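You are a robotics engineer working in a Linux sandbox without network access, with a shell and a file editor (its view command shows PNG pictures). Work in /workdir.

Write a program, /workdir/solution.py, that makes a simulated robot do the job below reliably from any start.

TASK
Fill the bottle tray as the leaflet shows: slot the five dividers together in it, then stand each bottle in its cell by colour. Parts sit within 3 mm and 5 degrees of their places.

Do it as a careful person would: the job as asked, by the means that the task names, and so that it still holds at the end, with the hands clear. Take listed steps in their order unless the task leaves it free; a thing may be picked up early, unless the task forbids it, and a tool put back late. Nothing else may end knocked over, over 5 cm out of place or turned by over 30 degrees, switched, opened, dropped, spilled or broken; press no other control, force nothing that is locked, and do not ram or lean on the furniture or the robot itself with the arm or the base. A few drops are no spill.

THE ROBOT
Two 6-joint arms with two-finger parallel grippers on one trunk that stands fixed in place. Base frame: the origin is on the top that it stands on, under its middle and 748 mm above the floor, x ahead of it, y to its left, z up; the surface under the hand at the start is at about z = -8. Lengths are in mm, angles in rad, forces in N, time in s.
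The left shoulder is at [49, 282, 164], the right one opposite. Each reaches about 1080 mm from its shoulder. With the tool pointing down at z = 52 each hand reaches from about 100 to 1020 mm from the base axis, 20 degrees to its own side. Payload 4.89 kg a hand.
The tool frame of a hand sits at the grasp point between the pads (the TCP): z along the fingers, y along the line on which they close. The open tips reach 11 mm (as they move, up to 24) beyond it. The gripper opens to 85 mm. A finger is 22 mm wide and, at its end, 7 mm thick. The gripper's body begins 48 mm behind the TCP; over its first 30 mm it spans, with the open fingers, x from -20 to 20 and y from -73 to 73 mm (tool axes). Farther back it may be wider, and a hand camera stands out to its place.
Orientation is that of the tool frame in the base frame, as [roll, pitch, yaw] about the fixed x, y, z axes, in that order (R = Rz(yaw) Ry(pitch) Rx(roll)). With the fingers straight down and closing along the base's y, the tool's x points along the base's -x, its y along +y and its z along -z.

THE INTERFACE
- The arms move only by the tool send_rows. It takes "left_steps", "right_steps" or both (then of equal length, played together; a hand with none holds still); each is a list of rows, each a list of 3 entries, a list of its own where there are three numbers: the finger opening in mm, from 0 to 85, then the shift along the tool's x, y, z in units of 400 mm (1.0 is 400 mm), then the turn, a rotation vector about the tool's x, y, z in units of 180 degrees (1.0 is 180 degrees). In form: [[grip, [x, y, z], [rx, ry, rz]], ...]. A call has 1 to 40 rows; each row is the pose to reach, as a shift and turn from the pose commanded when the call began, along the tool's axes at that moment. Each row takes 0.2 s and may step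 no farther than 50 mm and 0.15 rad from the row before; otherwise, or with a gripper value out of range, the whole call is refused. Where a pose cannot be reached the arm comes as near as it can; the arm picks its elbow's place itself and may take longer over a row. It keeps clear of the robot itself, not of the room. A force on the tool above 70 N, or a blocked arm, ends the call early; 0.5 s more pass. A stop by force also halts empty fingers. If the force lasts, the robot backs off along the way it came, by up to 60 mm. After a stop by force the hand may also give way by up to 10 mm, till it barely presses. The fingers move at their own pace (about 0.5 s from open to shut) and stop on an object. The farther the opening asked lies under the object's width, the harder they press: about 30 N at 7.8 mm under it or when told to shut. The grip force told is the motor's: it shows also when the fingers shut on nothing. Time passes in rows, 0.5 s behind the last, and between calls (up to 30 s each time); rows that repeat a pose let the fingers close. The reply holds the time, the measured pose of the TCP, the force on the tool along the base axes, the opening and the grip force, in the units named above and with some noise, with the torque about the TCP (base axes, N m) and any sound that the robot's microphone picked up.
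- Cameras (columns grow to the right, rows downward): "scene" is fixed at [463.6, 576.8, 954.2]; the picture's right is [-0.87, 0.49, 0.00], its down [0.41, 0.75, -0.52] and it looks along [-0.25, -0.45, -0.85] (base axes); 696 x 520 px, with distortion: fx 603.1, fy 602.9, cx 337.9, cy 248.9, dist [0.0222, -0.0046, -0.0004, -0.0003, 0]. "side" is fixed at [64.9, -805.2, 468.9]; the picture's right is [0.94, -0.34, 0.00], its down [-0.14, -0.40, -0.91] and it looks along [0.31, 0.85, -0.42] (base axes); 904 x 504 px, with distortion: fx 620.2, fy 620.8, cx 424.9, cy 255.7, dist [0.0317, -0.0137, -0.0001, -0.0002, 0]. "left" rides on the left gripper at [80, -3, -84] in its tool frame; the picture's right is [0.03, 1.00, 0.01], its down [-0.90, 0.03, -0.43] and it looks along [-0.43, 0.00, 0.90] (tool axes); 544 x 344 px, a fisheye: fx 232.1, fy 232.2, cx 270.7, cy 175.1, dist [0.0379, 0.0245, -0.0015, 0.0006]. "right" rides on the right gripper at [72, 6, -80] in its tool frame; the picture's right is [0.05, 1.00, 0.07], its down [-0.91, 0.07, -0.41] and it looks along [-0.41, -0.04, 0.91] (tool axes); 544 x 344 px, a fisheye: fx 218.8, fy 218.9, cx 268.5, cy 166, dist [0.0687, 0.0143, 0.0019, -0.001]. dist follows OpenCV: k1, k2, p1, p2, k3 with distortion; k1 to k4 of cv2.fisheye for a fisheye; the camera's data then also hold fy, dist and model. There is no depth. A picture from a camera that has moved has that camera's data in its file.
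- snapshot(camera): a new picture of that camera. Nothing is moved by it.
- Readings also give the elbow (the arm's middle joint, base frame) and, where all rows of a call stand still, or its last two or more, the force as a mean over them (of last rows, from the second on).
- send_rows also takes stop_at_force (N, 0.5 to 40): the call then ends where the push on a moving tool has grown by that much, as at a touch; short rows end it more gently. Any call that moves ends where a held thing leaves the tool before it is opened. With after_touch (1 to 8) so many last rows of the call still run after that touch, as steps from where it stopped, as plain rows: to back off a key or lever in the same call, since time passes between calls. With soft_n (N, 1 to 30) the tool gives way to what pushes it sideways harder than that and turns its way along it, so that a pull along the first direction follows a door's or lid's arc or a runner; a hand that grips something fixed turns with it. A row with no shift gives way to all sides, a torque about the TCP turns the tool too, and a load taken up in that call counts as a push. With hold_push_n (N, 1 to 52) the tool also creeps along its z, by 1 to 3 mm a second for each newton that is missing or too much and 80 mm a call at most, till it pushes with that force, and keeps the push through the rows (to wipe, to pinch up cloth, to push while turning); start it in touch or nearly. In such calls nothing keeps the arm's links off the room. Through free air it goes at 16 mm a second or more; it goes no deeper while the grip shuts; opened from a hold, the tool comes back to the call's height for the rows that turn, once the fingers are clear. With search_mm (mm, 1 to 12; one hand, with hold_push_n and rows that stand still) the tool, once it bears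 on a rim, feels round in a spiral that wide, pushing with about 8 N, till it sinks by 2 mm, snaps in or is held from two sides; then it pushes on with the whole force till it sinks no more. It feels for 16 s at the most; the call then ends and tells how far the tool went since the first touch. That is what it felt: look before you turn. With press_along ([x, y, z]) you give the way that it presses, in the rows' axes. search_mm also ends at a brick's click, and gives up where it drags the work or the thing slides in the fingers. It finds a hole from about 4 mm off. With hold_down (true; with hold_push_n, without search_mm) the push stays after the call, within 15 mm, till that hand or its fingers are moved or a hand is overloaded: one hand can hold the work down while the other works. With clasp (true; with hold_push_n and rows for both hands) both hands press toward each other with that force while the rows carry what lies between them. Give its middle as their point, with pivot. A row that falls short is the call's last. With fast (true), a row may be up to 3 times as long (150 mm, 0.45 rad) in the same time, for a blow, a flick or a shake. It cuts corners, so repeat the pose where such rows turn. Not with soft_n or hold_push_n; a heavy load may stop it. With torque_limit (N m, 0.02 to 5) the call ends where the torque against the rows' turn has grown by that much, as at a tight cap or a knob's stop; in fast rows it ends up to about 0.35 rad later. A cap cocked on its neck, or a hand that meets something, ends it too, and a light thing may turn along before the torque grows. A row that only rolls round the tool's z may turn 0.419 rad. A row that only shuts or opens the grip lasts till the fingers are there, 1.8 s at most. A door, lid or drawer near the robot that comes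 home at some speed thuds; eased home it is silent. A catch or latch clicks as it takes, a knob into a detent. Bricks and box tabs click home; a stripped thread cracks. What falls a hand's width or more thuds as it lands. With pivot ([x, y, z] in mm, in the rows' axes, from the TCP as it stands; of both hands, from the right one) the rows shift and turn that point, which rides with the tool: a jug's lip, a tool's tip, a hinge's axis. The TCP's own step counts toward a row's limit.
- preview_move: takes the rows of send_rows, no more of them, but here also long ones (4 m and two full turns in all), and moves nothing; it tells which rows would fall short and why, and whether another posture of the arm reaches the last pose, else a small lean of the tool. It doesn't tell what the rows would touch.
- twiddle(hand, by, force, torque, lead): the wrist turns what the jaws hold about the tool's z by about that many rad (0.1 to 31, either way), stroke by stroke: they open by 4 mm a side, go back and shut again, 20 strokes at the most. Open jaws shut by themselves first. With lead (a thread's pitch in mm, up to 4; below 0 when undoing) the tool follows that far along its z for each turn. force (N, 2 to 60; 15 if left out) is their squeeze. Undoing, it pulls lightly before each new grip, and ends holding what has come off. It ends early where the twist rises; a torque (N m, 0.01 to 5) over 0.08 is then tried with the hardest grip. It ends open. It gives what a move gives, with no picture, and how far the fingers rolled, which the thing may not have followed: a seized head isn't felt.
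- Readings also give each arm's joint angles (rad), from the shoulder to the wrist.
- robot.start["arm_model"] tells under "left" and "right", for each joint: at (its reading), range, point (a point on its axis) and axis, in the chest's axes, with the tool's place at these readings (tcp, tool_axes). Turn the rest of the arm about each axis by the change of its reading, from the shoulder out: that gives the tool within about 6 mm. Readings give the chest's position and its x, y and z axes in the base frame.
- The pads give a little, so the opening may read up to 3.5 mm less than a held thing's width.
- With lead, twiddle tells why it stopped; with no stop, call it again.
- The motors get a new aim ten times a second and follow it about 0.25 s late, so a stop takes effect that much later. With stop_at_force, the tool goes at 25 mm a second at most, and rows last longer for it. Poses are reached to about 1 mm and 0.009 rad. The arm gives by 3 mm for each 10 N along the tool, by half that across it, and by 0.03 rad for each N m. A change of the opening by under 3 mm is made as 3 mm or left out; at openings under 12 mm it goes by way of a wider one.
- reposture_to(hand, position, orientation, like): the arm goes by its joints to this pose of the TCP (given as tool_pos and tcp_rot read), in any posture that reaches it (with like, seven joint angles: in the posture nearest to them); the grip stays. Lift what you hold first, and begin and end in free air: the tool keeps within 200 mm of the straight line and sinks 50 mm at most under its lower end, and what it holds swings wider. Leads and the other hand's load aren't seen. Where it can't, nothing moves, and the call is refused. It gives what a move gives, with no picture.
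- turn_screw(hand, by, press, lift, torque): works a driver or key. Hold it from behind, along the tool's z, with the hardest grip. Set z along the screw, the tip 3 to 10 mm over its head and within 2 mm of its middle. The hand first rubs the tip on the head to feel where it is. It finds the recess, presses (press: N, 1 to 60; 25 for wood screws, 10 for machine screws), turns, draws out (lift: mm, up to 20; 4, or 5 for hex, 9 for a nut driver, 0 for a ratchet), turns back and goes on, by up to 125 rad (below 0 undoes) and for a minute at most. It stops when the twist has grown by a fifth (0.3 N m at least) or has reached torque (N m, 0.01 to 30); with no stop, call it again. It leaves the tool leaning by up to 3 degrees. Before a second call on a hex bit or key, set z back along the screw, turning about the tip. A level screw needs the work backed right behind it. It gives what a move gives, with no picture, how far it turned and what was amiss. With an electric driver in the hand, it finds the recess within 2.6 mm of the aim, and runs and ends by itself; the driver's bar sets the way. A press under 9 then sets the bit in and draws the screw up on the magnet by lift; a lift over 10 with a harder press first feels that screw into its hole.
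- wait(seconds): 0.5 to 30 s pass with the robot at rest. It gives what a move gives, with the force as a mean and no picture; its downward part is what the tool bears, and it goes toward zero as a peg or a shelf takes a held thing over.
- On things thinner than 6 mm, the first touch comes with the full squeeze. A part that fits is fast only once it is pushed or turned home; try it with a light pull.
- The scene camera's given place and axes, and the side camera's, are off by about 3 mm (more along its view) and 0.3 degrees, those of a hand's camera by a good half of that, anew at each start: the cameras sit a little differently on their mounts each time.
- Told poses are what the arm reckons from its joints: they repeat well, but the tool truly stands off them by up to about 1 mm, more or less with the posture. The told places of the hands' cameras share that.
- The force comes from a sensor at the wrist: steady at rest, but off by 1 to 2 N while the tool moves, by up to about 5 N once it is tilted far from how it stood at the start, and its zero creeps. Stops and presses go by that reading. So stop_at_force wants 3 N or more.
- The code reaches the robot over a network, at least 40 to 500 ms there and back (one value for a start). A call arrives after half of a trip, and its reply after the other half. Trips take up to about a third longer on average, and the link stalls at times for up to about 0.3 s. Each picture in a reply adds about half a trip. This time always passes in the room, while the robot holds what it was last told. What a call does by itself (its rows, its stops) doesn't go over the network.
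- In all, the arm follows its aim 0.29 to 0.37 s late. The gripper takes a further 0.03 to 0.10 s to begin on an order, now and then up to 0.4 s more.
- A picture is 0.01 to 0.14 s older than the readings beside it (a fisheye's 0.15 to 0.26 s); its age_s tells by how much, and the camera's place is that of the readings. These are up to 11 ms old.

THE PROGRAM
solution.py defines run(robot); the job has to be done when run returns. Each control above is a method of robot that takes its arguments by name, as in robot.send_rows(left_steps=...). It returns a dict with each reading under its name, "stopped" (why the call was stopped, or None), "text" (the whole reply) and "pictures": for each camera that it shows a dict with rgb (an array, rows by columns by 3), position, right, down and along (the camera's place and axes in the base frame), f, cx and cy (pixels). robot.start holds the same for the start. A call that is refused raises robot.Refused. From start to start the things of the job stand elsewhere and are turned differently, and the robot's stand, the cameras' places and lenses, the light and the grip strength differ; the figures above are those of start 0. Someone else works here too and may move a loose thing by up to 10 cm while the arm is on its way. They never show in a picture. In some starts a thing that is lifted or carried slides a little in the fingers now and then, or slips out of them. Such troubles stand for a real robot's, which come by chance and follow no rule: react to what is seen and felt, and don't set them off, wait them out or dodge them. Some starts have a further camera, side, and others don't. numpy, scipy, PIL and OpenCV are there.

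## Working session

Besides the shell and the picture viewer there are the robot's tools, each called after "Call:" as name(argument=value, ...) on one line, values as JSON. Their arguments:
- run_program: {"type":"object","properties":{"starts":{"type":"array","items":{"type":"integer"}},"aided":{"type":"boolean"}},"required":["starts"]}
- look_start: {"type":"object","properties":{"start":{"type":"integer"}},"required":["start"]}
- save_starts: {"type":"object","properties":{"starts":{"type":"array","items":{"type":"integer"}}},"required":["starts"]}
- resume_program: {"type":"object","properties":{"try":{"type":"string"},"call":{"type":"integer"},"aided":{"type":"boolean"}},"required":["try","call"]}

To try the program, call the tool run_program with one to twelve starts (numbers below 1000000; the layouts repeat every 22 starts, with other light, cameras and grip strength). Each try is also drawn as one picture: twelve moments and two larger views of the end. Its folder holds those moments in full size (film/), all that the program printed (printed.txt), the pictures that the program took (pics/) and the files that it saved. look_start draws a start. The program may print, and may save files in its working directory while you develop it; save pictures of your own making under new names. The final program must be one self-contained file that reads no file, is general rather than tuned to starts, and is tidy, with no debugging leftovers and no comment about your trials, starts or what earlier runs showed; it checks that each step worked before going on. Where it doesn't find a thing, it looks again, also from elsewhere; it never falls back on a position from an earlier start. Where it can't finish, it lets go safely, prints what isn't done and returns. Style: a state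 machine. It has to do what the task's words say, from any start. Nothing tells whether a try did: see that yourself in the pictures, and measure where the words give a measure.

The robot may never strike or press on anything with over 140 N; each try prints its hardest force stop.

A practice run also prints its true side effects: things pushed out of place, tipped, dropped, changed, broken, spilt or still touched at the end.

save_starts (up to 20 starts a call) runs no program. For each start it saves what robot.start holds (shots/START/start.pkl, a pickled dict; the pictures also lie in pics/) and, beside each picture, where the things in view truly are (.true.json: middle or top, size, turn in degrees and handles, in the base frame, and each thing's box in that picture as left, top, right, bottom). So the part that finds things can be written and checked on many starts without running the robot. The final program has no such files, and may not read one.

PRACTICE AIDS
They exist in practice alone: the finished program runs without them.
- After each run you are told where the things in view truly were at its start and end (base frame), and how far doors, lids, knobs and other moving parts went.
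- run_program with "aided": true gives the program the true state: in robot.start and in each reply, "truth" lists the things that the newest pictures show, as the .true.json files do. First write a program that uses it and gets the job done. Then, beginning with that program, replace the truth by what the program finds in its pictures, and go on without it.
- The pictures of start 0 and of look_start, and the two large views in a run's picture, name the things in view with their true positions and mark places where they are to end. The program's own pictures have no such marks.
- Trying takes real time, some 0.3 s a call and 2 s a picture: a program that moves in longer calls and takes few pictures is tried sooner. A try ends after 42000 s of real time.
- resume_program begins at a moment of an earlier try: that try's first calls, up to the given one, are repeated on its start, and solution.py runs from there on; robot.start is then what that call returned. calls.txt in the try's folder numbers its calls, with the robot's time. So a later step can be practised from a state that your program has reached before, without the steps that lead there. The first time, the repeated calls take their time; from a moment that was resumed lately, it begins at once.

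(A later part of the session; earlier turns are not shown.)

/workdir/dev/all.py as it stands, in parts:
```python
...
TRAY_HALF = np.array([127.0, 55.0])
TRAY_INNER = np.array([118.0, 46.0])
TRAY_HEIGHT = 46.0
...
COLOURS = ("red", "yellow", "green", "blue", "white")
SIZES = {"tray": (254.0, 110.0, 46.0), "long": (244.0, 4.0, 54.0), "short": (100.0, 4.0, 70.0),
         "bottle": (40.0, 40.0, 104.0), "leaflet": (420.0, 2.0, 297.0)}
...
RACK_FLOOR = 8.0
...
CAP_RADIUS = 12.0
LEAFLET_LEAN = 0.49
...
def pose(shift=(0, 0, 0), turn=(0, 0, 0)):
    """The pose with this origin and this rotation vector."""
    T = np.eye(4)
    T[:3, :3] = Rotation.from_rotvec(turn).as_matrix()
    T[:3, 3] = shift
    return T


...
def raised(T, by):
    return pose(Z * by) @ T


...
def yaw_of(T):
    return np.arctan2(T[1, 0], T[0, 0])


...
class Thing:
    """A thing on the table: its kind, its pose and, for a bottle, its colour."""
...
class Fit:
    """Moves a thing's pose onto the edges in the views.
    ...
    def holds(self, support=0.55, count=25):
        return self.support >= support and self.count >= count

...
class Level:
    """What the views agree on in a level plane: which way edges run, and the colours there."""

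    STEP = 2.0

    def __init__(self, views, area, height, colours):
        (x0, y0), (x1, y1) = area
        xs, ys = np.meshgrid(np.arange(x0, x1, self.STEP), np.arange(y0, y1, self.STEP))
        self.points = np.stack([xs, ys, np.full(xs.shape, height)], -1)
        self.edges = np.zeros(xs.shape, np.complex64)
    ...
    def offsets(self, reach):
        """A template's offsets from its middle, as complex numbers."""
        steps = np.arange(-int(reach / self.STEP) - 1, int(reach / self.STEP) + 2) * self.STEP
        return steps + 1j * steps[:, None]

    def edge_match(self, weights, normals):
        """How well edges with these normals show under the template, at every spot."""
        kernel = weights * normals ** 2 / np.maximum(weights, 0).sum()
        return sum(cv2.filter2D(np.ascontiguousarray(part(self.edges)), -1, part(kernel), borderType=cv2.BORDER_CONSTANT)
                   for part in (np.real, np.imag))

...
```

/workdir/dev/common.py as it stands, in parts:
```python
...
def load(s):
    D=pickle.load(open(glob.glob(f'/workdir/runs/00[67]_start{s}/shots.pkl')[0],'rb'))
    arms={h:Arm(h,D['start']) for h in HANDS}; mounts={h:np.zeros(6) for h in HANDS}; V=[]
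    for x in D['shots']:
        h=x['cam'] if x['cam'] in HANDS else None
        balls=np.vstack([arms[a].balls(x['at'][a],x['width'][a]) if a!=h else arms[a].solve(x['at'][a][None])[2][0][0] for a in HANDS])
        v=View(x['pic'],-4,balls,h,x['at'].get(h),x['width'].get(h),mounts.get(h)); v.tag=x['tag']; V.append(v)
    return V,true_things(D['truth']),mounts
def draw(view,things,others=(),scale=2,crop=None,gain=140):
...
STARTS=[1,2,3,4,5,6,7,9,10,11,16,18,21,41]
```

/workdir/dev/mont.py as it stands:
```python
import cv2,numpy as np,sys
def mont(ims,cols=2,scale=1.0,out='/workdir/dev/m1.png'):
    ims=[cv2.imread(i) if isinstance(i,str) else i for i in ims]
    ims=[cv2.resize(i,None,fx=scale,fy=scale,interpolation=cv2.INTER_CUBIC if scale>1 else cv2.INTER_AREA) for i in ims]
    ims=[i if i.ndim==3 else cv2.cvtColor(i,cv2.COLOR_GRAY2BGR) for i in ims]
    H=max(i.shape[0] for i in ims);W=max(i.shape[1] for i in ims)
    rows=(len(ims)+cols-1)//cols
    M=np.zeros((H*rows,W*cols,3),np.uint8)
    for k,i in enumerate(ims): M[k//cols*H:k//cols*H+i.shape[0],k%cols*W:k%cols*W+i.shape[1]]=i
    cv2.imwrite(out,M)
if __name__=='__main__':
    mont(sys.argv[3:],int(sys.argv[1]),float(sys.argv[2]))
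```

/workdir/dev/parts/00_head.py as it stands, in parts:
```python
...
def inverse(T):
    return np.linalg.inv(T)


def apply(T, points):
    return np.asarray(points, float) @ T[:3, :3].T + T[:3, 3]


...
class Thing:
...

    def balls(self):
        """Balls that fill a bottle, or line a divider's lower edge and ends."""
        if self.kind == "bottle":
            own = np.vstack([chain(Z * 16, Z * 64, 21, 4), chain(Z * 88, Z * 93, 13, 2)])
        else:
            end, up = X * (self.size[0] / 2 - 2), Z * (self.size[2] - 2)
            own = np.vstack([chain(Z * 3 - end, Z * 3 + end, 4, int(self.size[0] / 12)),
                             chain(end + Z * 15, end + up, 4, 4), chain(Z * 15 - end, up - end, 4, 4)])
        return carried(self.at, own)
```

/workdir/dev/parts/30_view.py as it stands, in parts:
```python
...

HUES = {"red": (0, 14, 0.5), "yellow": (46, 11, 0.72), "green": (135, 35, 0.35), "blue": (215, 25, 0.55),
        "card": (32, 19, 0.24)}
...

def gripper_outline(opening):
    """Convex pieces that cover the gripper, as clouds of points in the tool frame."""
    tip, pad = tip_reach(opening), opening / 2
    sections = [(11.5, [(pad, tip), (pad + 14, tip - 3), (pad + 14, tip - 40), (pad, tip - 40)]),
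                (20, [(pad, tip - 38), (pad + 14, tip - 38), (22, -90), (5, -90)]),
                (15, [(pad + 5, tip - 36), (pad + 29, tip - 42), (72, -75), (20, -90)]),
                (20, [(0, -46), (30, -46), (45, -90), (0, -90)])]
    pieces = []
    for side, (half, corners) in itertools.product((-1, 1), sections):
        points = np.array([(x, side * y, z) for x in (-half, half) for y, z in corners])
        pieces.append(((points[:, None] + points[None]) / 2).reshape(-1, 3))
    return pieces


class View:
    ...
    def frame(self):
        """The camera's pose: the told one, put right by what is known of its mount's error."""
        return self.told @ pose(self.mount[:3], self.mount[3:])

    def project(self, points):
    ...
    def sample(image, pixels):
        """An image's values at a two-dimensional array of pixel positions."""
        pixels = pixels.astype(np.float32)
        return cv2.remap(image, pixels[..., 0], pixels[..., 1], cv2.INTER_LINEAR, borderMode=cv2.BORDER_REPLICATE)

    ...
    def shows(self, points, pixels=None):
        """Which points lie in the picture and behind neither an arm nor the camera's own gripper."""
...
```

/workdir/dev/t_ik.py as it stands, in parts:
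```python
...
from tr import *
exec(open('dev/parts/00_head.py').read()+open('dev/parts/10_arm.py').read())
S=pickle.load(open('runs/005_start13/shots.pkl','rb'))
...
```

```bash
cd /workdir/dev && python - <<'E'
p='parts/30_view.py'; s=open(p).read()
a=s.index('HUES = {'); b=s.index('def gripper_outline')
s=s[:a]+'''HUES = {"red": 1, "yellow": 45, "green": 129, "blue": 216, "card": 30}


def hsv_of(rgb):
    hsv = cv2.cvtColor(np.ascontiguousarray(rgb, np.float32).reshape(1, -1, 3), cv2.COLOR_RGB2HSV)
    return np.moveaxis(hsv.reshape(rgb.shape), -1, 0)


def likeness(rgb, colour):
    """How far, from 0 to 1, balanced pixels look like a bottle's colour or like card."""
    hue, saturation, value = hsv_of(rgb)
    if colour == "white":
        return np.clip((0.25 - saturation) / 0.08, 0, 1) * np.clip((value - 0.25) / 0.15, 0, 1)
    off = np.abs((hue - HUES[colour] + 180) % 360 - 180)
    return np.clip((22 - off) / 6, 0, 1) * np.clip((saturation - 0.19) / 0.1, 0, 1) * np.clip(value / 0.06 - 1, 0, 1)


def colour_of(rgb):
    """The bottle colour that is nearest to one balanced pixel."""
    hue, saturation, _ = hsv_of(rgb)
    return "white" if saturation < 0.17 else min(COLOURS[:-1], key=lambda name: abs((hue - HUES[name] + 180) % 360 - 180))


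'''+s[b:]
open(p,'w').write(s)
E
cat > parts/50_find.py <<'E'


# ---------------------------------------------------------------------------- finding things

class Level:
    """What the views agree on in a level plane: which way edges run, and the colours there."""

    STEP = 2.0

    def __init__(self, views, area, height):
        (x0, y0), (x1, y1) = area
        xs, ys = np.meshgrid(np.arange(x0, x1, self.STEP), np.arange(y0, y1, self.STEP))
        self.points = np.stack([xs, ys, np.full(xs.shape, height)], -1)
        edges, rgb, card, total = 0, 0, 0, 0.05
        for view in views:
            pixels = view.project(self.points)
            rays = self.points - view.frame[:3, 3]
            distance = np.linalg.norm(rays, axis=-1)
            shown = cv2.erode(view.shows(self.points, pixels).astype(np.uint8), np.ones((3, 3), np.uint8))
            detail = np.minimum(self.STEP * view.lens["f"] / distance, 1.5) * np.maximum(-rays[..., 2] / distance, 0)
            weight = (shown * detail).astype(np.float32)
            image = cv2.GaussianBlur(view.sample(view.rgb, pixels), (0, 0), 0.6)
            slope = (cv2.Scharr(image, -1, 1, 0) + 1j * cv2.Scharr(image, -1, 0, 1)) / 32
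            doubled = (slope ** 2).sum(-1) / (image.max(-1) + 0.3) ** 2
            edges = edges + weight * doubled / (np.abs(doubled) + 0.03 ** 2)
            rgb = rgb + weight[..., None] * image
            card = card + weight * likeness(image, "card")
            total = total + weight
        self.edges, self.rgb, self.card = edges / total, rgb / total[..., None], card / total

    def offsets(self, reach):
        """A template's offsets from its middle, as complex numbers."""
        steps = np.arange(-int(reach / self.STEP) - 1, int(reach / self.STEP) + 2) * self.STEP
        return steps + 1j * steps[:, None]

    @staticmethod
    def match(image, kernel):
        return cv2.filter2D(np.ascontiguousarray(image), -1, kernel, borderType=cv2.BORDER_CONSTANT)

    def edge_match(self, weights, normals):
        """How well edges with these normals show under the template, at every spot."""
        kernel = weights * normals ** 2 / np.maximum(weights, 0).sum()
        return self.match(self.edges.real, kernel.real) + self.match(self.edges.imag, kernel.imag)

    def caps(self):
        at = self.offsets(CAP_RADIUS + 4)
        return self.edge_match(np.exp(-0.5 * ((np.abs(at) - CAP_RADIUS) / 1.2) ** 2), at / (np.abs(at) + 1e-9))

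    def tray_rims(self, yaw):
        heading = np.exp(1j * yaw)
        at = self.offsets(np.hypot(*TRAY_HALF) + 4) / heading
        beyond = np.stack([np.abs(at.real), np.abs(at.imag)], -1) - (TRAY_HALF + TRAY_INNER) / 2
        off, ends = np.abs(beyond.max(-1)), beyond[..., 0] > beyond[..., 1]
        rim = self.edge_match(np.exp(-0.5 * ((off - 4.5) / 1.5) ** 2) * (1 + ends), heading * np.where(ends, 1, 1j))
        return rim * self.match(self.card, (off < 3) / (off < 3).sum())

    def lines(self, yaw, length, of_card=True):
        """Straight edges that are this long and no longer."""
        heading = np.exp(1j * yaw)
        at = self.offsets(length / 2 + 22) / heading
        strip = np.exp(-0.5 * (at.imag / 2.0) ** 2)
        within, past = strip * (np.abs(at.real) < length / 2), strip * (np.abs(np.abs(at.real) - length / 2 - 12) < 9)
        score = self.edge_match(within - past, heading * 1j)
        return score * self.match(self.card, within / within.sum()) if of_card else score

    def peaks(self, score_at, yaws, least, apart, most):
        """The best spots over all these yaws, best first: each one's pose and colour."""
        best, turns = np.zeros((2,) + self.card.shape, np.float32)
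        for yaw in yaws:
            score = score_at(yaw)
            turns[score > best] = yaw
            best = np.maximum(best, score)
        spots = np.argwhere((best == ndimage.maximum_filter(best, int(apart / self.STEP) | 1)) & (best > least))
        spots = sorted(map(tuple, spots), key=lambda spot: -best[spot])[:most]
        rgb = cv2.blur(self.rgb, (5, 5))
        return [(pose(self.points[spot], Z * turns[spot]), colour_of(rgb[spot])) for spot in spots]


HALF_TURN = np.radians(np.arange(0, 180, 3))


def find_tray(views, area, table, others):
    level = Level(views, area, table + TRAY_HEIGHT)
    for at, _ in level.peaks(level.tray_rims, HALF_TURN, 0.1, 60, 4):
        tray = Thing("tray", raised(at, -TRAY_HEIGHT))
        if Fit(tray, views, others, (2, 2, 4, 0, 0, 0.02), reach=6).holds(0.6, 100):
            return tray
    return None


def find_standing(kind, views, area, table, others):
    """Upright bottles on the table, or dividers in their rack, each with its fit."""
    size = SIZES[kind]
    level = Level(views, area, table + size[2] + (0 if kind == "bottle" else RACK_FLOOR))
    if kind == "bottle":
        spots, doubt = level.peaks(lambda _: level.caps(), [0], 0.3, 40, 16), (2, 2, 0, 0, 0, 0)
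    else:
        spots, doubt = level.peaks(lambda yaw: level.lines(yaw, size[0]), HALF_TURN, 0.2, 30, 14), (5, 1.5, 0, 0, 0, 0.02)
    things = [Thing(kind, raised(at, -size[2]), colour if kind == "bottle" else None) for at, colour in spots]
    things = [thing for thing in things if not any(other.kind == "tray" and other.covers(thing.middle, 5) for other in others)]
    fits = []
    for thing in things:
        fits.append(Fit(thing, views, others + [fit.thing for fit in fits if fit.holds()], doubt, reach=6))
    return fits


def find_leaflet(views, area, table, others):
    level = Level(views, area, table + 1)
    yaws = np.radians(np.arange(-114, -65, 2))
    spots = level.peaks(lambda yaw: level.lines(yaw, SIZES["leaflet"][0], False), yaws, 0.1, 40, 14)
    fits = [Fit(Thing("leaflet", at @ pose(turn=-X * LEAFLET_LEAN)), views, others, (12, 2, 1, 0.02, 0, 0.015), reach=14)
            for at, _ in spots]
    return fits
E
cat > t_find.py <<'E'
from common import *
ims=[]
for s in STARTS:
    V,T,m=load(s)
    vs=[v for v in V if v.tag=='survey']; t0=time.time()
    area=((-60,-640),(760,640)) if s!=9 else ((-60,500),(760,1600))
    def near(t): return min(np.linalg.norm((o.top-t.top)[:2]) for o in T if t.kind==o.kind and t.colour==o.colour)
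    tray=find_tray(vs,area,-4,[]); Fit(tray,[v for v in V if v.tag in('tray','survey')],[],(2,2,3,0,0,0.01),mounts=m); table=tray.at[2,3]
    out='%d tray %.1f'%(s,near(tray)); O=[tray]
    for kind in('short','long','bottle'):
        F=find_standing(kind,vs,area,table,O); O+=[f.thing for f in F if f.holds()]
        out+='\n   %s '%kind+' '.join('%s%.2f/%d(%d)'%((f.thing.colour or ' ')[0],f.support,f.count,near(f.thing)) for f in F)
    F=find_leaflet(vs,area,table,O)
    out+='\n   leaf '+' '.join('%.2f'%f.support for f in F); f=max(F,key=lambda f:f.support*f.count**.5); out+=' %s %.1f %.3f %.2f'%(f.thing.at[:3,3]-Z*table,np.degrees(yaw_of(f.thing.at)),f.thing.tilt,f.support)
    if len(ims)<12: ims.append(draw(vs[5 if s!=9 else 2],[f.thing],O,1))
    print(out,'%.1fs'%(time.time()-t0))
mont(ims,3,1)
E
python t_find.py
```

```text
Traceback (most recent call last):
  File "/workdir/dev/t_find.py", line 8, in <module>
    tray=find_tray(vs,area,-4,[]); Fit(tray,[v for v in V if v.tag in('tray','survey')],[],(2,2,3,0,0,0.01),mounts=m); table=tray.at[2,3]
  File "/workdir/dev/all.py", line 867, in find_tray
    if Fit(tray, views, others, (2, 2, 4, 0, 0, 0.02), reach=6).holds(0.6, 100):
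       ~~~^^^^^^^^^^^^^^^^^^^^^^^^^^^^^^^^^^^^^^^^^^^^^^^^^^^^^
  File "/workdir/dev/all.py", line 724, in __init__
    if not self.improve(span, search=span == reach):
           ~~~~~~~~~~~~^^^^^^^^^^^^^^^^^^^^^^^^^^^^
  File "/workdir/dev/all.py", line 756, in improve
    strength, slopes, trust = self.linearise(reach)
                              ~~~~~~~~~~~~~~^^^^^^^
  File "/workdir/dev/all.py", line 732, in linearise
    self.profiles = [Profiles(self.thing, view, self.others, reach) for view in self.views]
                     ~~~~~~~~^^^^^^^^^^^^^^^^^^^^^^^^^^^^^^^^^^^^^^
  File "/workdir/dev/all.py", line 692, in __init__
    self.strength = change / (np.maximum(inside, outside).max(-1) + 0.3) * self.fitting(thing, rows, inside, outside)
                                                                           ~~~~~~~~~~~~^^^^^^^^^^^^^^^^^^^^^^^^^^^^^^
  File "/workdir/dev/all.py", line 701, in fitting
    hue = np.radians(HUES[thing.colour or "card"][0])
                     ~~~~~~~~~~~~~~~~~~~~~~~~~~~~^^^
TypeError: 'int' object is not subscriptable
```

View /workdir/dev/m1.png

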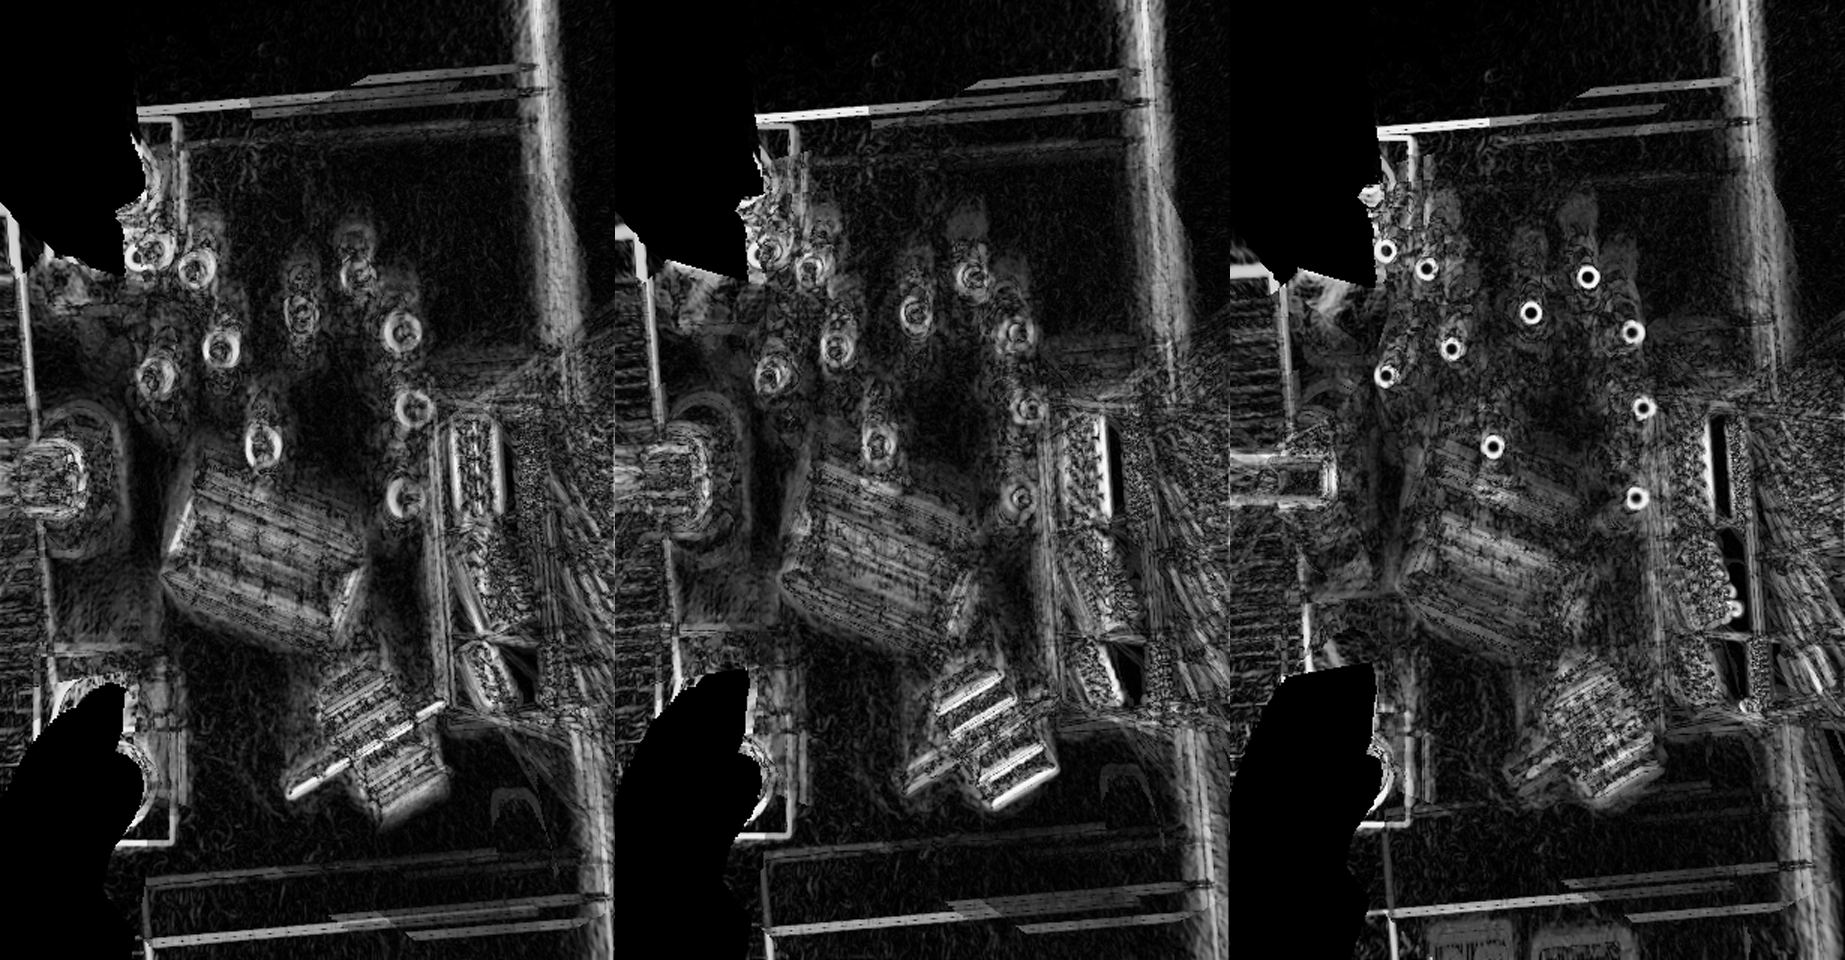

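```bash
cd /workdir/dev && sed -i 's/HUES\[thing.colour or "card"\]\[0\]/HUES[thing.colour or "card"]/' parts/40_fit.py && python - <<'E'
p='parts/00_head.py'; s=open(p).read()
if 'def covers' not in s:
  s=s.replace('''    def balls(self):
        """Balls that fill a bottle''','''    def covers(self, point, margin=0.0):
        """Whether a point lies over or under the thing's foot."""
        return bool((np.abs(apply(inverse(self.at), point)[:2]) < self.size[:2] / 2 + margin).all())

    def balls(self):
        """Balls that fill a bottle''')
open(p,'w').write(s)
E
python t_find.py
```

```text
1 tray 0.4
   short  0.81/490(1)  0.83/558(0)  0.89/562(0)  0.93/351(0)  0.48/798(453)  0.45/815(476)  0.38/374(31)  0.24/740(326)  0.54/287(40)
   long  0.89/945(0)  0.19/1715(441)  0.21/1667(419)  0.12/807(40)
   bottle y0.79/672(0) b0.76/662(0) w0.84/553(0) y0.77/480(0) w0.76/427(0) b0.67/502(0) g0.64/303(2) r0.74/662(0) g0.58/425(0) r0.76/598(0) y0.27/601(90) y0.35/586(99) w0.13/136(269) w0.22/268(190) y0.36/606(119) w0.16/205(551)
   leaf 0.18 0.09 0.97 0.56 0.17 0.16 0.23 0.25 0.10 0.32 0.18 0.27 0.29 0.10 [517.54 114.46   9.05] -90.6 0.538 0.97 10.6s
2 tray 0.6
   short  0.83/803(1)  0.98/575(1)  0.79/803(1)  0.95/854(1)  0.50/775(341)  0.48/823(363)  0.11/313(419)  0.17/230(709)  0.22/337(651)
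   long  0.95/1361(0)  0.22/593(737)  0.22/712(697)  0.08/727(462)  0.18/1742(325)
   bottle r0.75/256(0) w0.85/571(1) y0.90/706(1) y0.84/495(0) w0.83/629(1) b0.83/689(0) r0.84/631(1) g0.79/339(1) b0.83/446(0) g0.73/507(0) y0.40/564(87) w0.28/570(281) w0.37/594(262) y0.42/576(82)
   leaf 0.08 0.03 0.92 0.05 0.10 0.23 0.20 0.36 0.29 0.20 0.28 0.10 0.17 0.08 [551.39 111.32   6.53] -94.2 0.527 0.92 10.6s
3 tray 0.3
   short  0.93/839(0)  0.92/511(0)  0.85/558(0)  0.95/646(0)  0.51/939(247)  0.49/943(262)  0.39/506(54)  0.35/855(183)  0.57/592(36)  0.24/110(822)
   long  0.96/775(0)  0.20/916(29)  0.27/1827(262)  0.33/1577(233)  0.26/1772(253)
   bottle w0.88/625(0) w0.86/588(0) y0.89/553(0) y0.93/475(1) b0.88/676(0) b0.87/496(0) r0.81/468(0) r0.78/696(0) g0.78/536(0) g0.75/292(0) w0.34/370(655) w0.39/160(463) y0.30/669(397) w0.42/499(536) w0.32/212(354) w0.35/132(376)
   leaf 0.93 0.26 0.23 0.24 0.28 0.22 0.21 0.23 0.32 0.31 0.18 0.16 0.18 0.14 [464.19 217.12   8.73] -77.1 0.540 0.93 11.1s
4 tray 1.2
   short  0.84/674(1)  0.97/396(0)  0.80/747(1)  0.95/725(0)  0.46/910(370)  0.47/894(389)  0.37/583(37)  0.13/357(307)
   long  0.93/1179(0)  0.20/783(385)
   bottle w0.87/544(0) y0.85/546(0) b0.84/307(0) y0.85/669(0) w0.83/615(0) r0.84/539(0) r0.85/560(0) b0.82/405(0) g0.75/692(1) g0.82/289(0) w0.38/657(194) w0.27/661(192) y0.41/662(77) y0.43/655(83) w0.28/39(484) w0.30/82(341)
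   leaf 0.90 0.11 0.04 0.23 0.25 0.38 0.12 0.15 0.14 0.33 0.13 0.19 0.24 0.14 [500.14 157.9    4.67] -94.4 0.516 0.90 10.7s
5 tray 0.6
   short  0.88/656(0)  0.93/730(0)  0.91/631(0)  0.97/580(0)  0.33/89(803)  0.26/162(562)  0.32/98(757)  0.33/134(768)  0.37/109(731)  0.47/875(354)  0.46/831(372)
   long  0.95/1241(0)  0.32/205(745)  0.28/190(769)  0.70/708(48)  0.21/365(631)
   bottle w0.82/627(0) y0.84/276(0) w0.87/619(0) y0.83/527(0) r0.82/637(0) b0.84/242(1) r0.81/586(0) b0.85/545(0) g0.76/524(0) g0.71/340(0) y0.28/68(450) y0.23/112(233) y0.26/82(318) y0.28/82(269) y0.25/87(249) y0.40/66(452)
   leaf 0.94 0.25 0.33 0.25 0.28 0.36 0.27 0.26 0.27 0.12 0.14 0.56 0.16 0.31 [450.36 126.54   8.78] -69.3 0.536 0.94 10.8s
6 tray 1.3
   short  0.80/660(1)  0.86/702(1)  0.88/642(1)  0.89/665(0)  0.45/920(410)  0.46/939(393)
   long  0.95/1232(0)
   bottle y0.80/422(1) y0.75/642(1) w0.82/261(1) r0.77/505(0) b0.65/325(0) r0.68/396(1) g0.64/252(1) b0.74/456(1) g0.70/388(1) r0.24/76(681) w0.37/600(385) w0.27/633(407) r0.14/76(705) w0.18/74(835)
   leaf 0.85 0.10 0.14 0.28 0.16 0.16 0.23 0.08 0.16 0.17 0.10 0.10 0.14 0.36 [493.17  85.74   4.36] -97.2 0.508 0.85 9.7s
7 tray 0.4
   short  0.86/780(0)  0.93/850(1)  0.82/905(0)  0.91/725(1)  0.43/858(364)  0.47/841(380)  0.42/718(37)
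   long  0.92/1563(1)  0.57/1178(47)
   bottle w0.88/547(0) w0.74/287(0) y0.84/541(1) b0.75/278(0) y0.90/536(1) g0.78/647(0) r0.84/536(0) r0.68/247(1) g0.71/310(1) b0.79/208(1) y0.23/82(846) y0.38/665(258) w0.19/74(349) w0.33/555(201) w0.18/154(628) w0.15/194(179)
   leaf 0.96 0.12 0.04 0.20 0.19 0.29 0.14 0.14 0.14 0.23 0.09 0.17 0.25 0.15 [547.07 -51.3    9.36] -83.6 0.542 0.96 10.0s
9 tray 0.6
   short  0.69/332(2)  0.68/435(0)  0.72/427(1)  0.65/286(1)  0.48/444(362)  0.48/443(335)  0.38/233(24)  0.37/474(217)  0.29/500(222)
   long  0.83/614(1)  0.71/362(47)  0.21/469(39)  0.33/974(336)  0.16/595(58)
   bottle w0.91/370(0) b0.79/373(0) r0.84/325(0) w0.86/214(0) y0.92/337(0) r0.83/293(0) g0.80/299(0) g0.80/291(1) b0.72/220(0) y0.86/277(0) b0.06/111(461) r0.07/108(486) r0.26/69(521) w0.25/148(155) w0.30/122(529) y0.04/196(357)
   leaf 0.96 0.06 0.10 0.34 0.25 0.41 0.19 0.16 0.15 0.20 0.23 0.16 0.17 0.19 [ 479.48 1130.98    9.76] -87.7 0.536 0.96 7.5s
10 tray 0.1
   short  0.83/500(0)  0.92/582(0)  0.93/372(0)  0.89/527(0)  0.48/873(391)  0.48/894(409)  0.58/395(32)  0.25/839(288)  0.28/506(407)
   long  0.90/769(0)  0.20/1700(369)  0.27/1682(344)  0.18/614(31)
   bottle w0.88/592(0) y0.86/510(0) w0.91/491(0) y0.79/349(0) r0.84/548(0) b0.81/642(0) r0.76/431(0) b0.78/570(1) g0.77/516(0) g0.74/425(0) w0.28/625(275) w0.28/76(819) r0.05/78(595) b0.00/183(402) y0.41/653(343) w0.32/76(797)
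   leaf 0.90 0.11 0.25 0.08 0.24 0.24 0.09 0.10 0.11 0.12 0.19 0.15 0.11 0.14 [513.34 217.58   6.34] -86.4 0.524 0.90 10.3s
11 tray 0.3
   short  0.81/675(0)  0.92/747(0)  0.86/570(1)  0.90/442(1)  0.49/866(335)  0.47/815(350)  0.59/548(37)  0.26/825(258)  0.55/422(47)
   long  0.90/791(0)  0.15/914(41)
   bottle w0.85/365(0) w0.87/544(0) y0.86/370(0) y0.86/315(1) b0.84/585(0) b0.85/514(0) r0.83/470(0) r0.80/641(0) g0.73/611(0) g0.73/551(0) w0.27/209(530) w0.29/583(243) y0.43/637(459) w0.46/578(229) w0.18/162(600)
   leaf 0.93 0.24 0.29 0.26 0.29 0.21 0.17 0.22 0.25 0.26 0.19 0.20 0.31 0.13 [518.34 165.36   8.16] -81.6 0.529 0.93 10.3s
16 tray 0.8
   short  0.86/522(1)  0.87/563(0)  0.94/453(0)  0.95/593(0)  0.47/948(328)  0.46/953(347)  0.45/440(32)
   long  0.95/912(0)
   bottle y0.88/394(0) y0.84/694(0) w0.87/644(0) w0.91/326(0) r0.89/486(0) b0.80/487(0) r0.89/330(1) b0.84/366(0) g0.81/315(0) g0.75/468(0) w0.37/81(756) w0.23/143(290)
   leaf 0.87 0.15 0.19 0.16 0.23 0.19 0.10 0.09 0.12 0.10 0.30 0.25 0.30 0.18 [491.43 135.96   2.52] -99.1 0.506 0.87 9.9s
18 tray 0.6
   short  0.95/501(0)  0.97/384(0)  0.95/635(0)  0.95/481(0)  0.46/856(357)  0.06/123(845)  0.62/483(44)
   long  0.96/632(1)
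   bottle w0.89/668(0) y0.73/579(0) w0.83/455(0) r0.78/539(0) y0.86/330(0) b0.72/611(1) b0.76/408(0) r0.74/641(0) g0.75/678(0) g0.67/562(0) y0.05/116(894) y0.05/80(279) w0.42/595(199) y0.08/70(278) w0.16/62(397) w0.28/596(209)
   leaf 0.91 0.26 0.24 0.33 0.29 0.29 0.30 0.13 0.18 0.21 0.12 0.19 0.10 0.15 [519.04 152.42   5.97] -80.8 0.523 0.91 10.2s
21 tray 0.1
   short  0.87/570(1)  0.88/737(0)  0.87/557(0)  0.94/647(1)  0.49/850(413)  0.43/891(433)  0.28/899(289)
   long  0.95/1227(0)  0.66/662(47)  0.51/986(48)  0.12/758(33)  0.23/1734(393)
   bottle w0.73/389(0) w0.89/653(0) y0.81/462(0) y0.82/547(0) b0.80/433(0) r0.79/535(0) b0.80/402(0) g0.73/496(0) g0.66/592(0) r0.61/535(0) y0.41/579(359) w0.30/614(121) w0.37/644(106) w0.37/195(161) w0.18/146(569) w0.20/185(617)
   leaf 0.96 0.15 0.20 0.28 0.31 0.12 0.18 0.33 0.16 0.23 0.21 0.16 0.13 0.24 [518.87  64.28   8.21] -81.7 0.531 0.96 10.5s
41 tray 0.5
   short  0.91/446(0)  0.87/387(0)  0.91/486(1)  0.96/411(1)  0.47/884(362)  0.43/900(384)  0.49/413(45)  0.54/390(36)  0.38/949(241)
   long  0.97/831(0)  0.27/1893(381)  0.30/1875(353)  0.32/1701(280)
   bottle y0.90/460(0) w0.85/491(0) w0.88/648(0) y0.85/456(0) r0.80/609(1) r0.81/520(0) b0.83/520(0) b0.83/489(0) g0.79/394(0) g0.74/538(0) w0.41/663(149) y0.04/146(617) w0.19/169(418) y0.46/684(363) y0.49/661(382) w0.25/685(140)
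   leaf 0.94 0.27 0.16 0.25 0.24 0.13 0.12 0.11 0.19 0.08 0.31 0.24 0.27 0.11 [462.4  147.89   9.53] -83.0 0.534 0.94 10.3s
```

View /workdir/dev/m1.png

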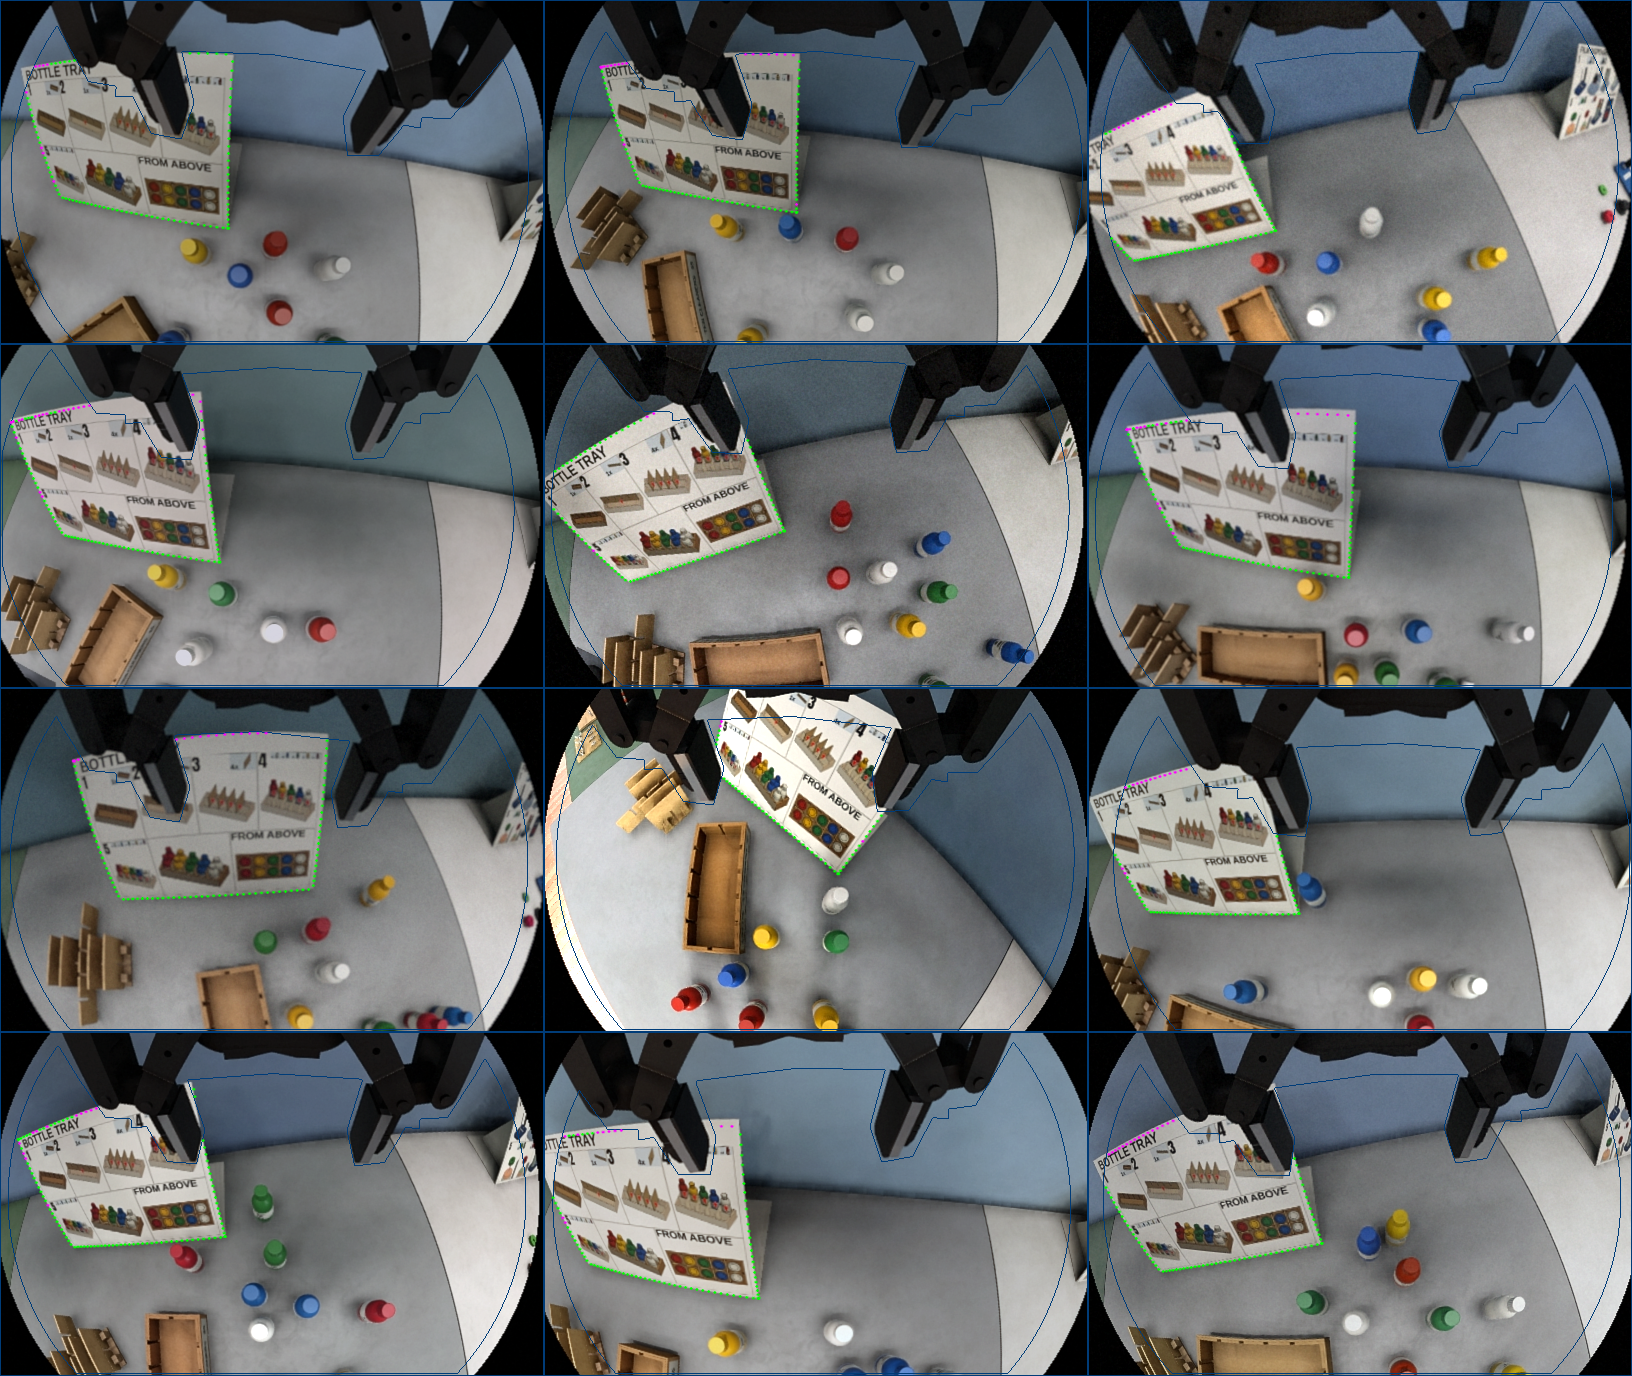

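```bash
cd /workdir/dev && sed -i 's/^LEAFLET_LEAN = .*/LEAFLET_LEAN, LEAFLET_FOOT = 0.53, 10.0/' parts/00_head.py && sed -i 's/Level(views, area, table + 1)/Level(views, area, table + LEAFLET_FOOT)/; s/(12, 2, 1, 0.02, 0, 0.015)/(12, 2, 2, 0.01, 0, 0.015)/' parts/50_find.py && cat > t_leaf.py <<'E'
from common import *
ims=[]
for s in STARTS:
    V,T,m=load(s)
    vs=[v for v in V if v.tag=='survey']
    area=((300,-640),(760,640)) if s!=9 else ((300,500),(760,1600))
    tray=[t for t in T if t.kind=='tray'][0]; Fit(tray,[v for v in V if v.tag in('tray','survey')],[],(2,2,3,0,0,0.01),mounts=m); table=tray.at[2,3]
    F=find_leaflet(vs,area,table,T); f=max(F,key=lambda f:f.support*f.count**.5)
    print(s,F.index(f),' %s %.1f %.3f %.2f'%(f.thing.at[:3,3]-Z*table,np.degrees(yaw_of(f.thing.at)),f.thing.tilt,f.support))
    xs,zs=np.meshgrid(np.arange(0,220,0.5),np.arange(140,-10,-0.5))
    P=apply(f.thing.at,np.stack([xs,0*xs,zs],-1)); v=vs[5 if s!=9 else 2]
    ims.append(np.clip(v.sample(v.rgb,v.project(P))[...,::-1]*140,0,255).astype(np.uint8))
mont([np.mean(ims,0).astype(np.uint8)]+ims[:11],4,1)
E
python t_leaf.py
```

```text
1 1  [517.4  114.38   9.69] -90.6 0.541 0.98
2 1  [550.42 111.28   9.39] -94.2 0.540 0.98
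3 0  [464.14 217.15   9.01] -77.1 0.540 0.93
4 0  [498.9  157.57  10.  ] -94.3 0.540 1.00
5 0  [450.3  126.55   9.09] -69.3 0.537 0.95
6 1  [491.53  86.    10.9 ] -97.2 0.533 0.94
7 0  [546.87 -51.28   9.85] -83.6 0.544 0.96
9 0  [ 479.34 1130.98   10.18] -87.7 0.539 0.96
10 0  [512.69 217.45   8.55] -86.4 0.534 0.94
11 0  [517.51 165.31  10.71] -81.5 0.541 0.97
16 0  [489.98 135.81   8.92] -99.2 0.536 0.89
18 0  [518.55 152.26   7.42] -80.8 0.530 0.92
21 0  [518.39  64.27   9.95] -81.7 0.538 0.98
41 0  [462.25 147.96  10.33] -83.0 0.535 0.94
```

View /workdir/dev/m1.png

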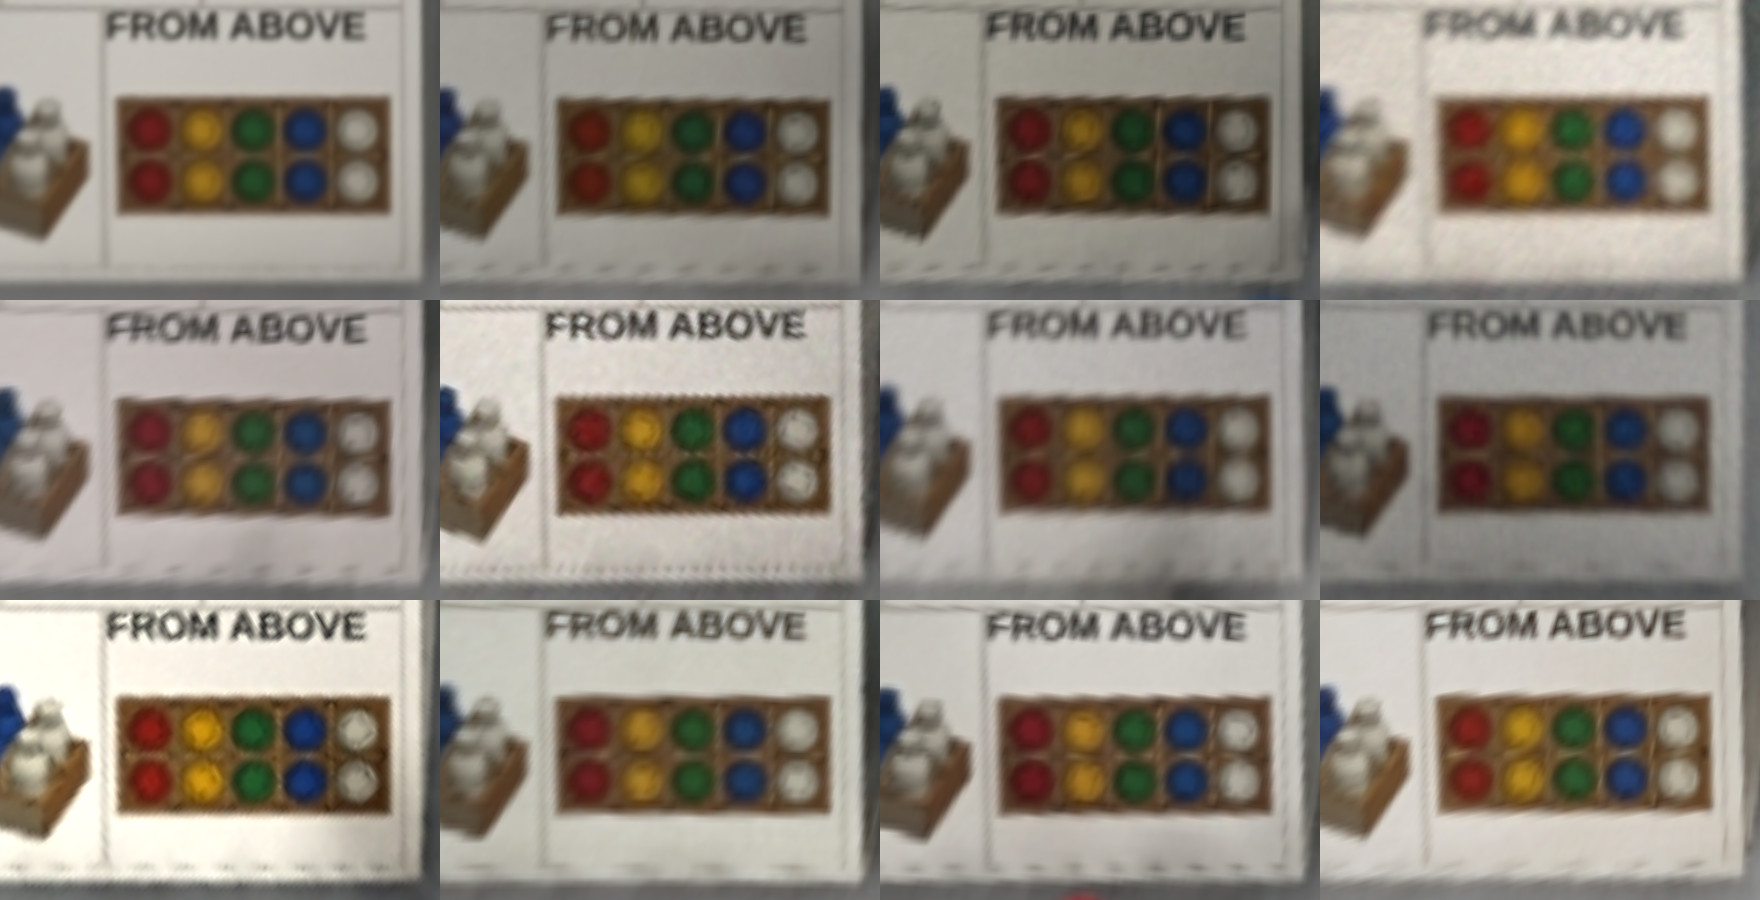

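```bash
cd /workdir/dev && cat > t_rack.py <<'E'
from common import *
ims=[]
for s in (2,6,7,10):
    V,T,m=load(s)
    tray=[t for t in T if t.kind=='tray'][0]; Fit(tray,[v for v in V if v.tag in('tray','survey')],[],(2,2,3,0,0,0.01),mounts=m); table=tray.at[2,3]
    sh=[t for t in T if t.kind=='short']; c=np.mean([t.at[:3,3] for t in sh],0); c[2]=table; F=pose(c,Z*yaw_of(sh[0].at))
    for v in [v for v in V if v.tag=='rack']+[v for v in V if not v.hand]:
        im=draw(v,[],scale=4); im=im[::-1,::-1].copy() if v.hand else im
        for z in (0,30):
            P=np.vstack([np.linspace(a,b,20) for a,b in zip([(-35,-90,z),(35,-90,z),(35,90,z),(-35,90,z)],[(35,-90,z),(35,90,z),(-35,90,z),(-35,-90,z)])])
            q=((v.project(apply(F,P))+.5)*4).astype(np.int32); cv2.polylines(im,[q],True,(0,255,0) if z else (0,0,255),1)
        c0=q.mean(0).astype(int); x0=max(0,c0[0]-500);y0=max(0,c0[1]-300); ims.append(im[y0:y0+600,x0:x0+1000])
mont(ims[:6],2,0.9)
E
python t_rack.py
```

```text
(no output)
```

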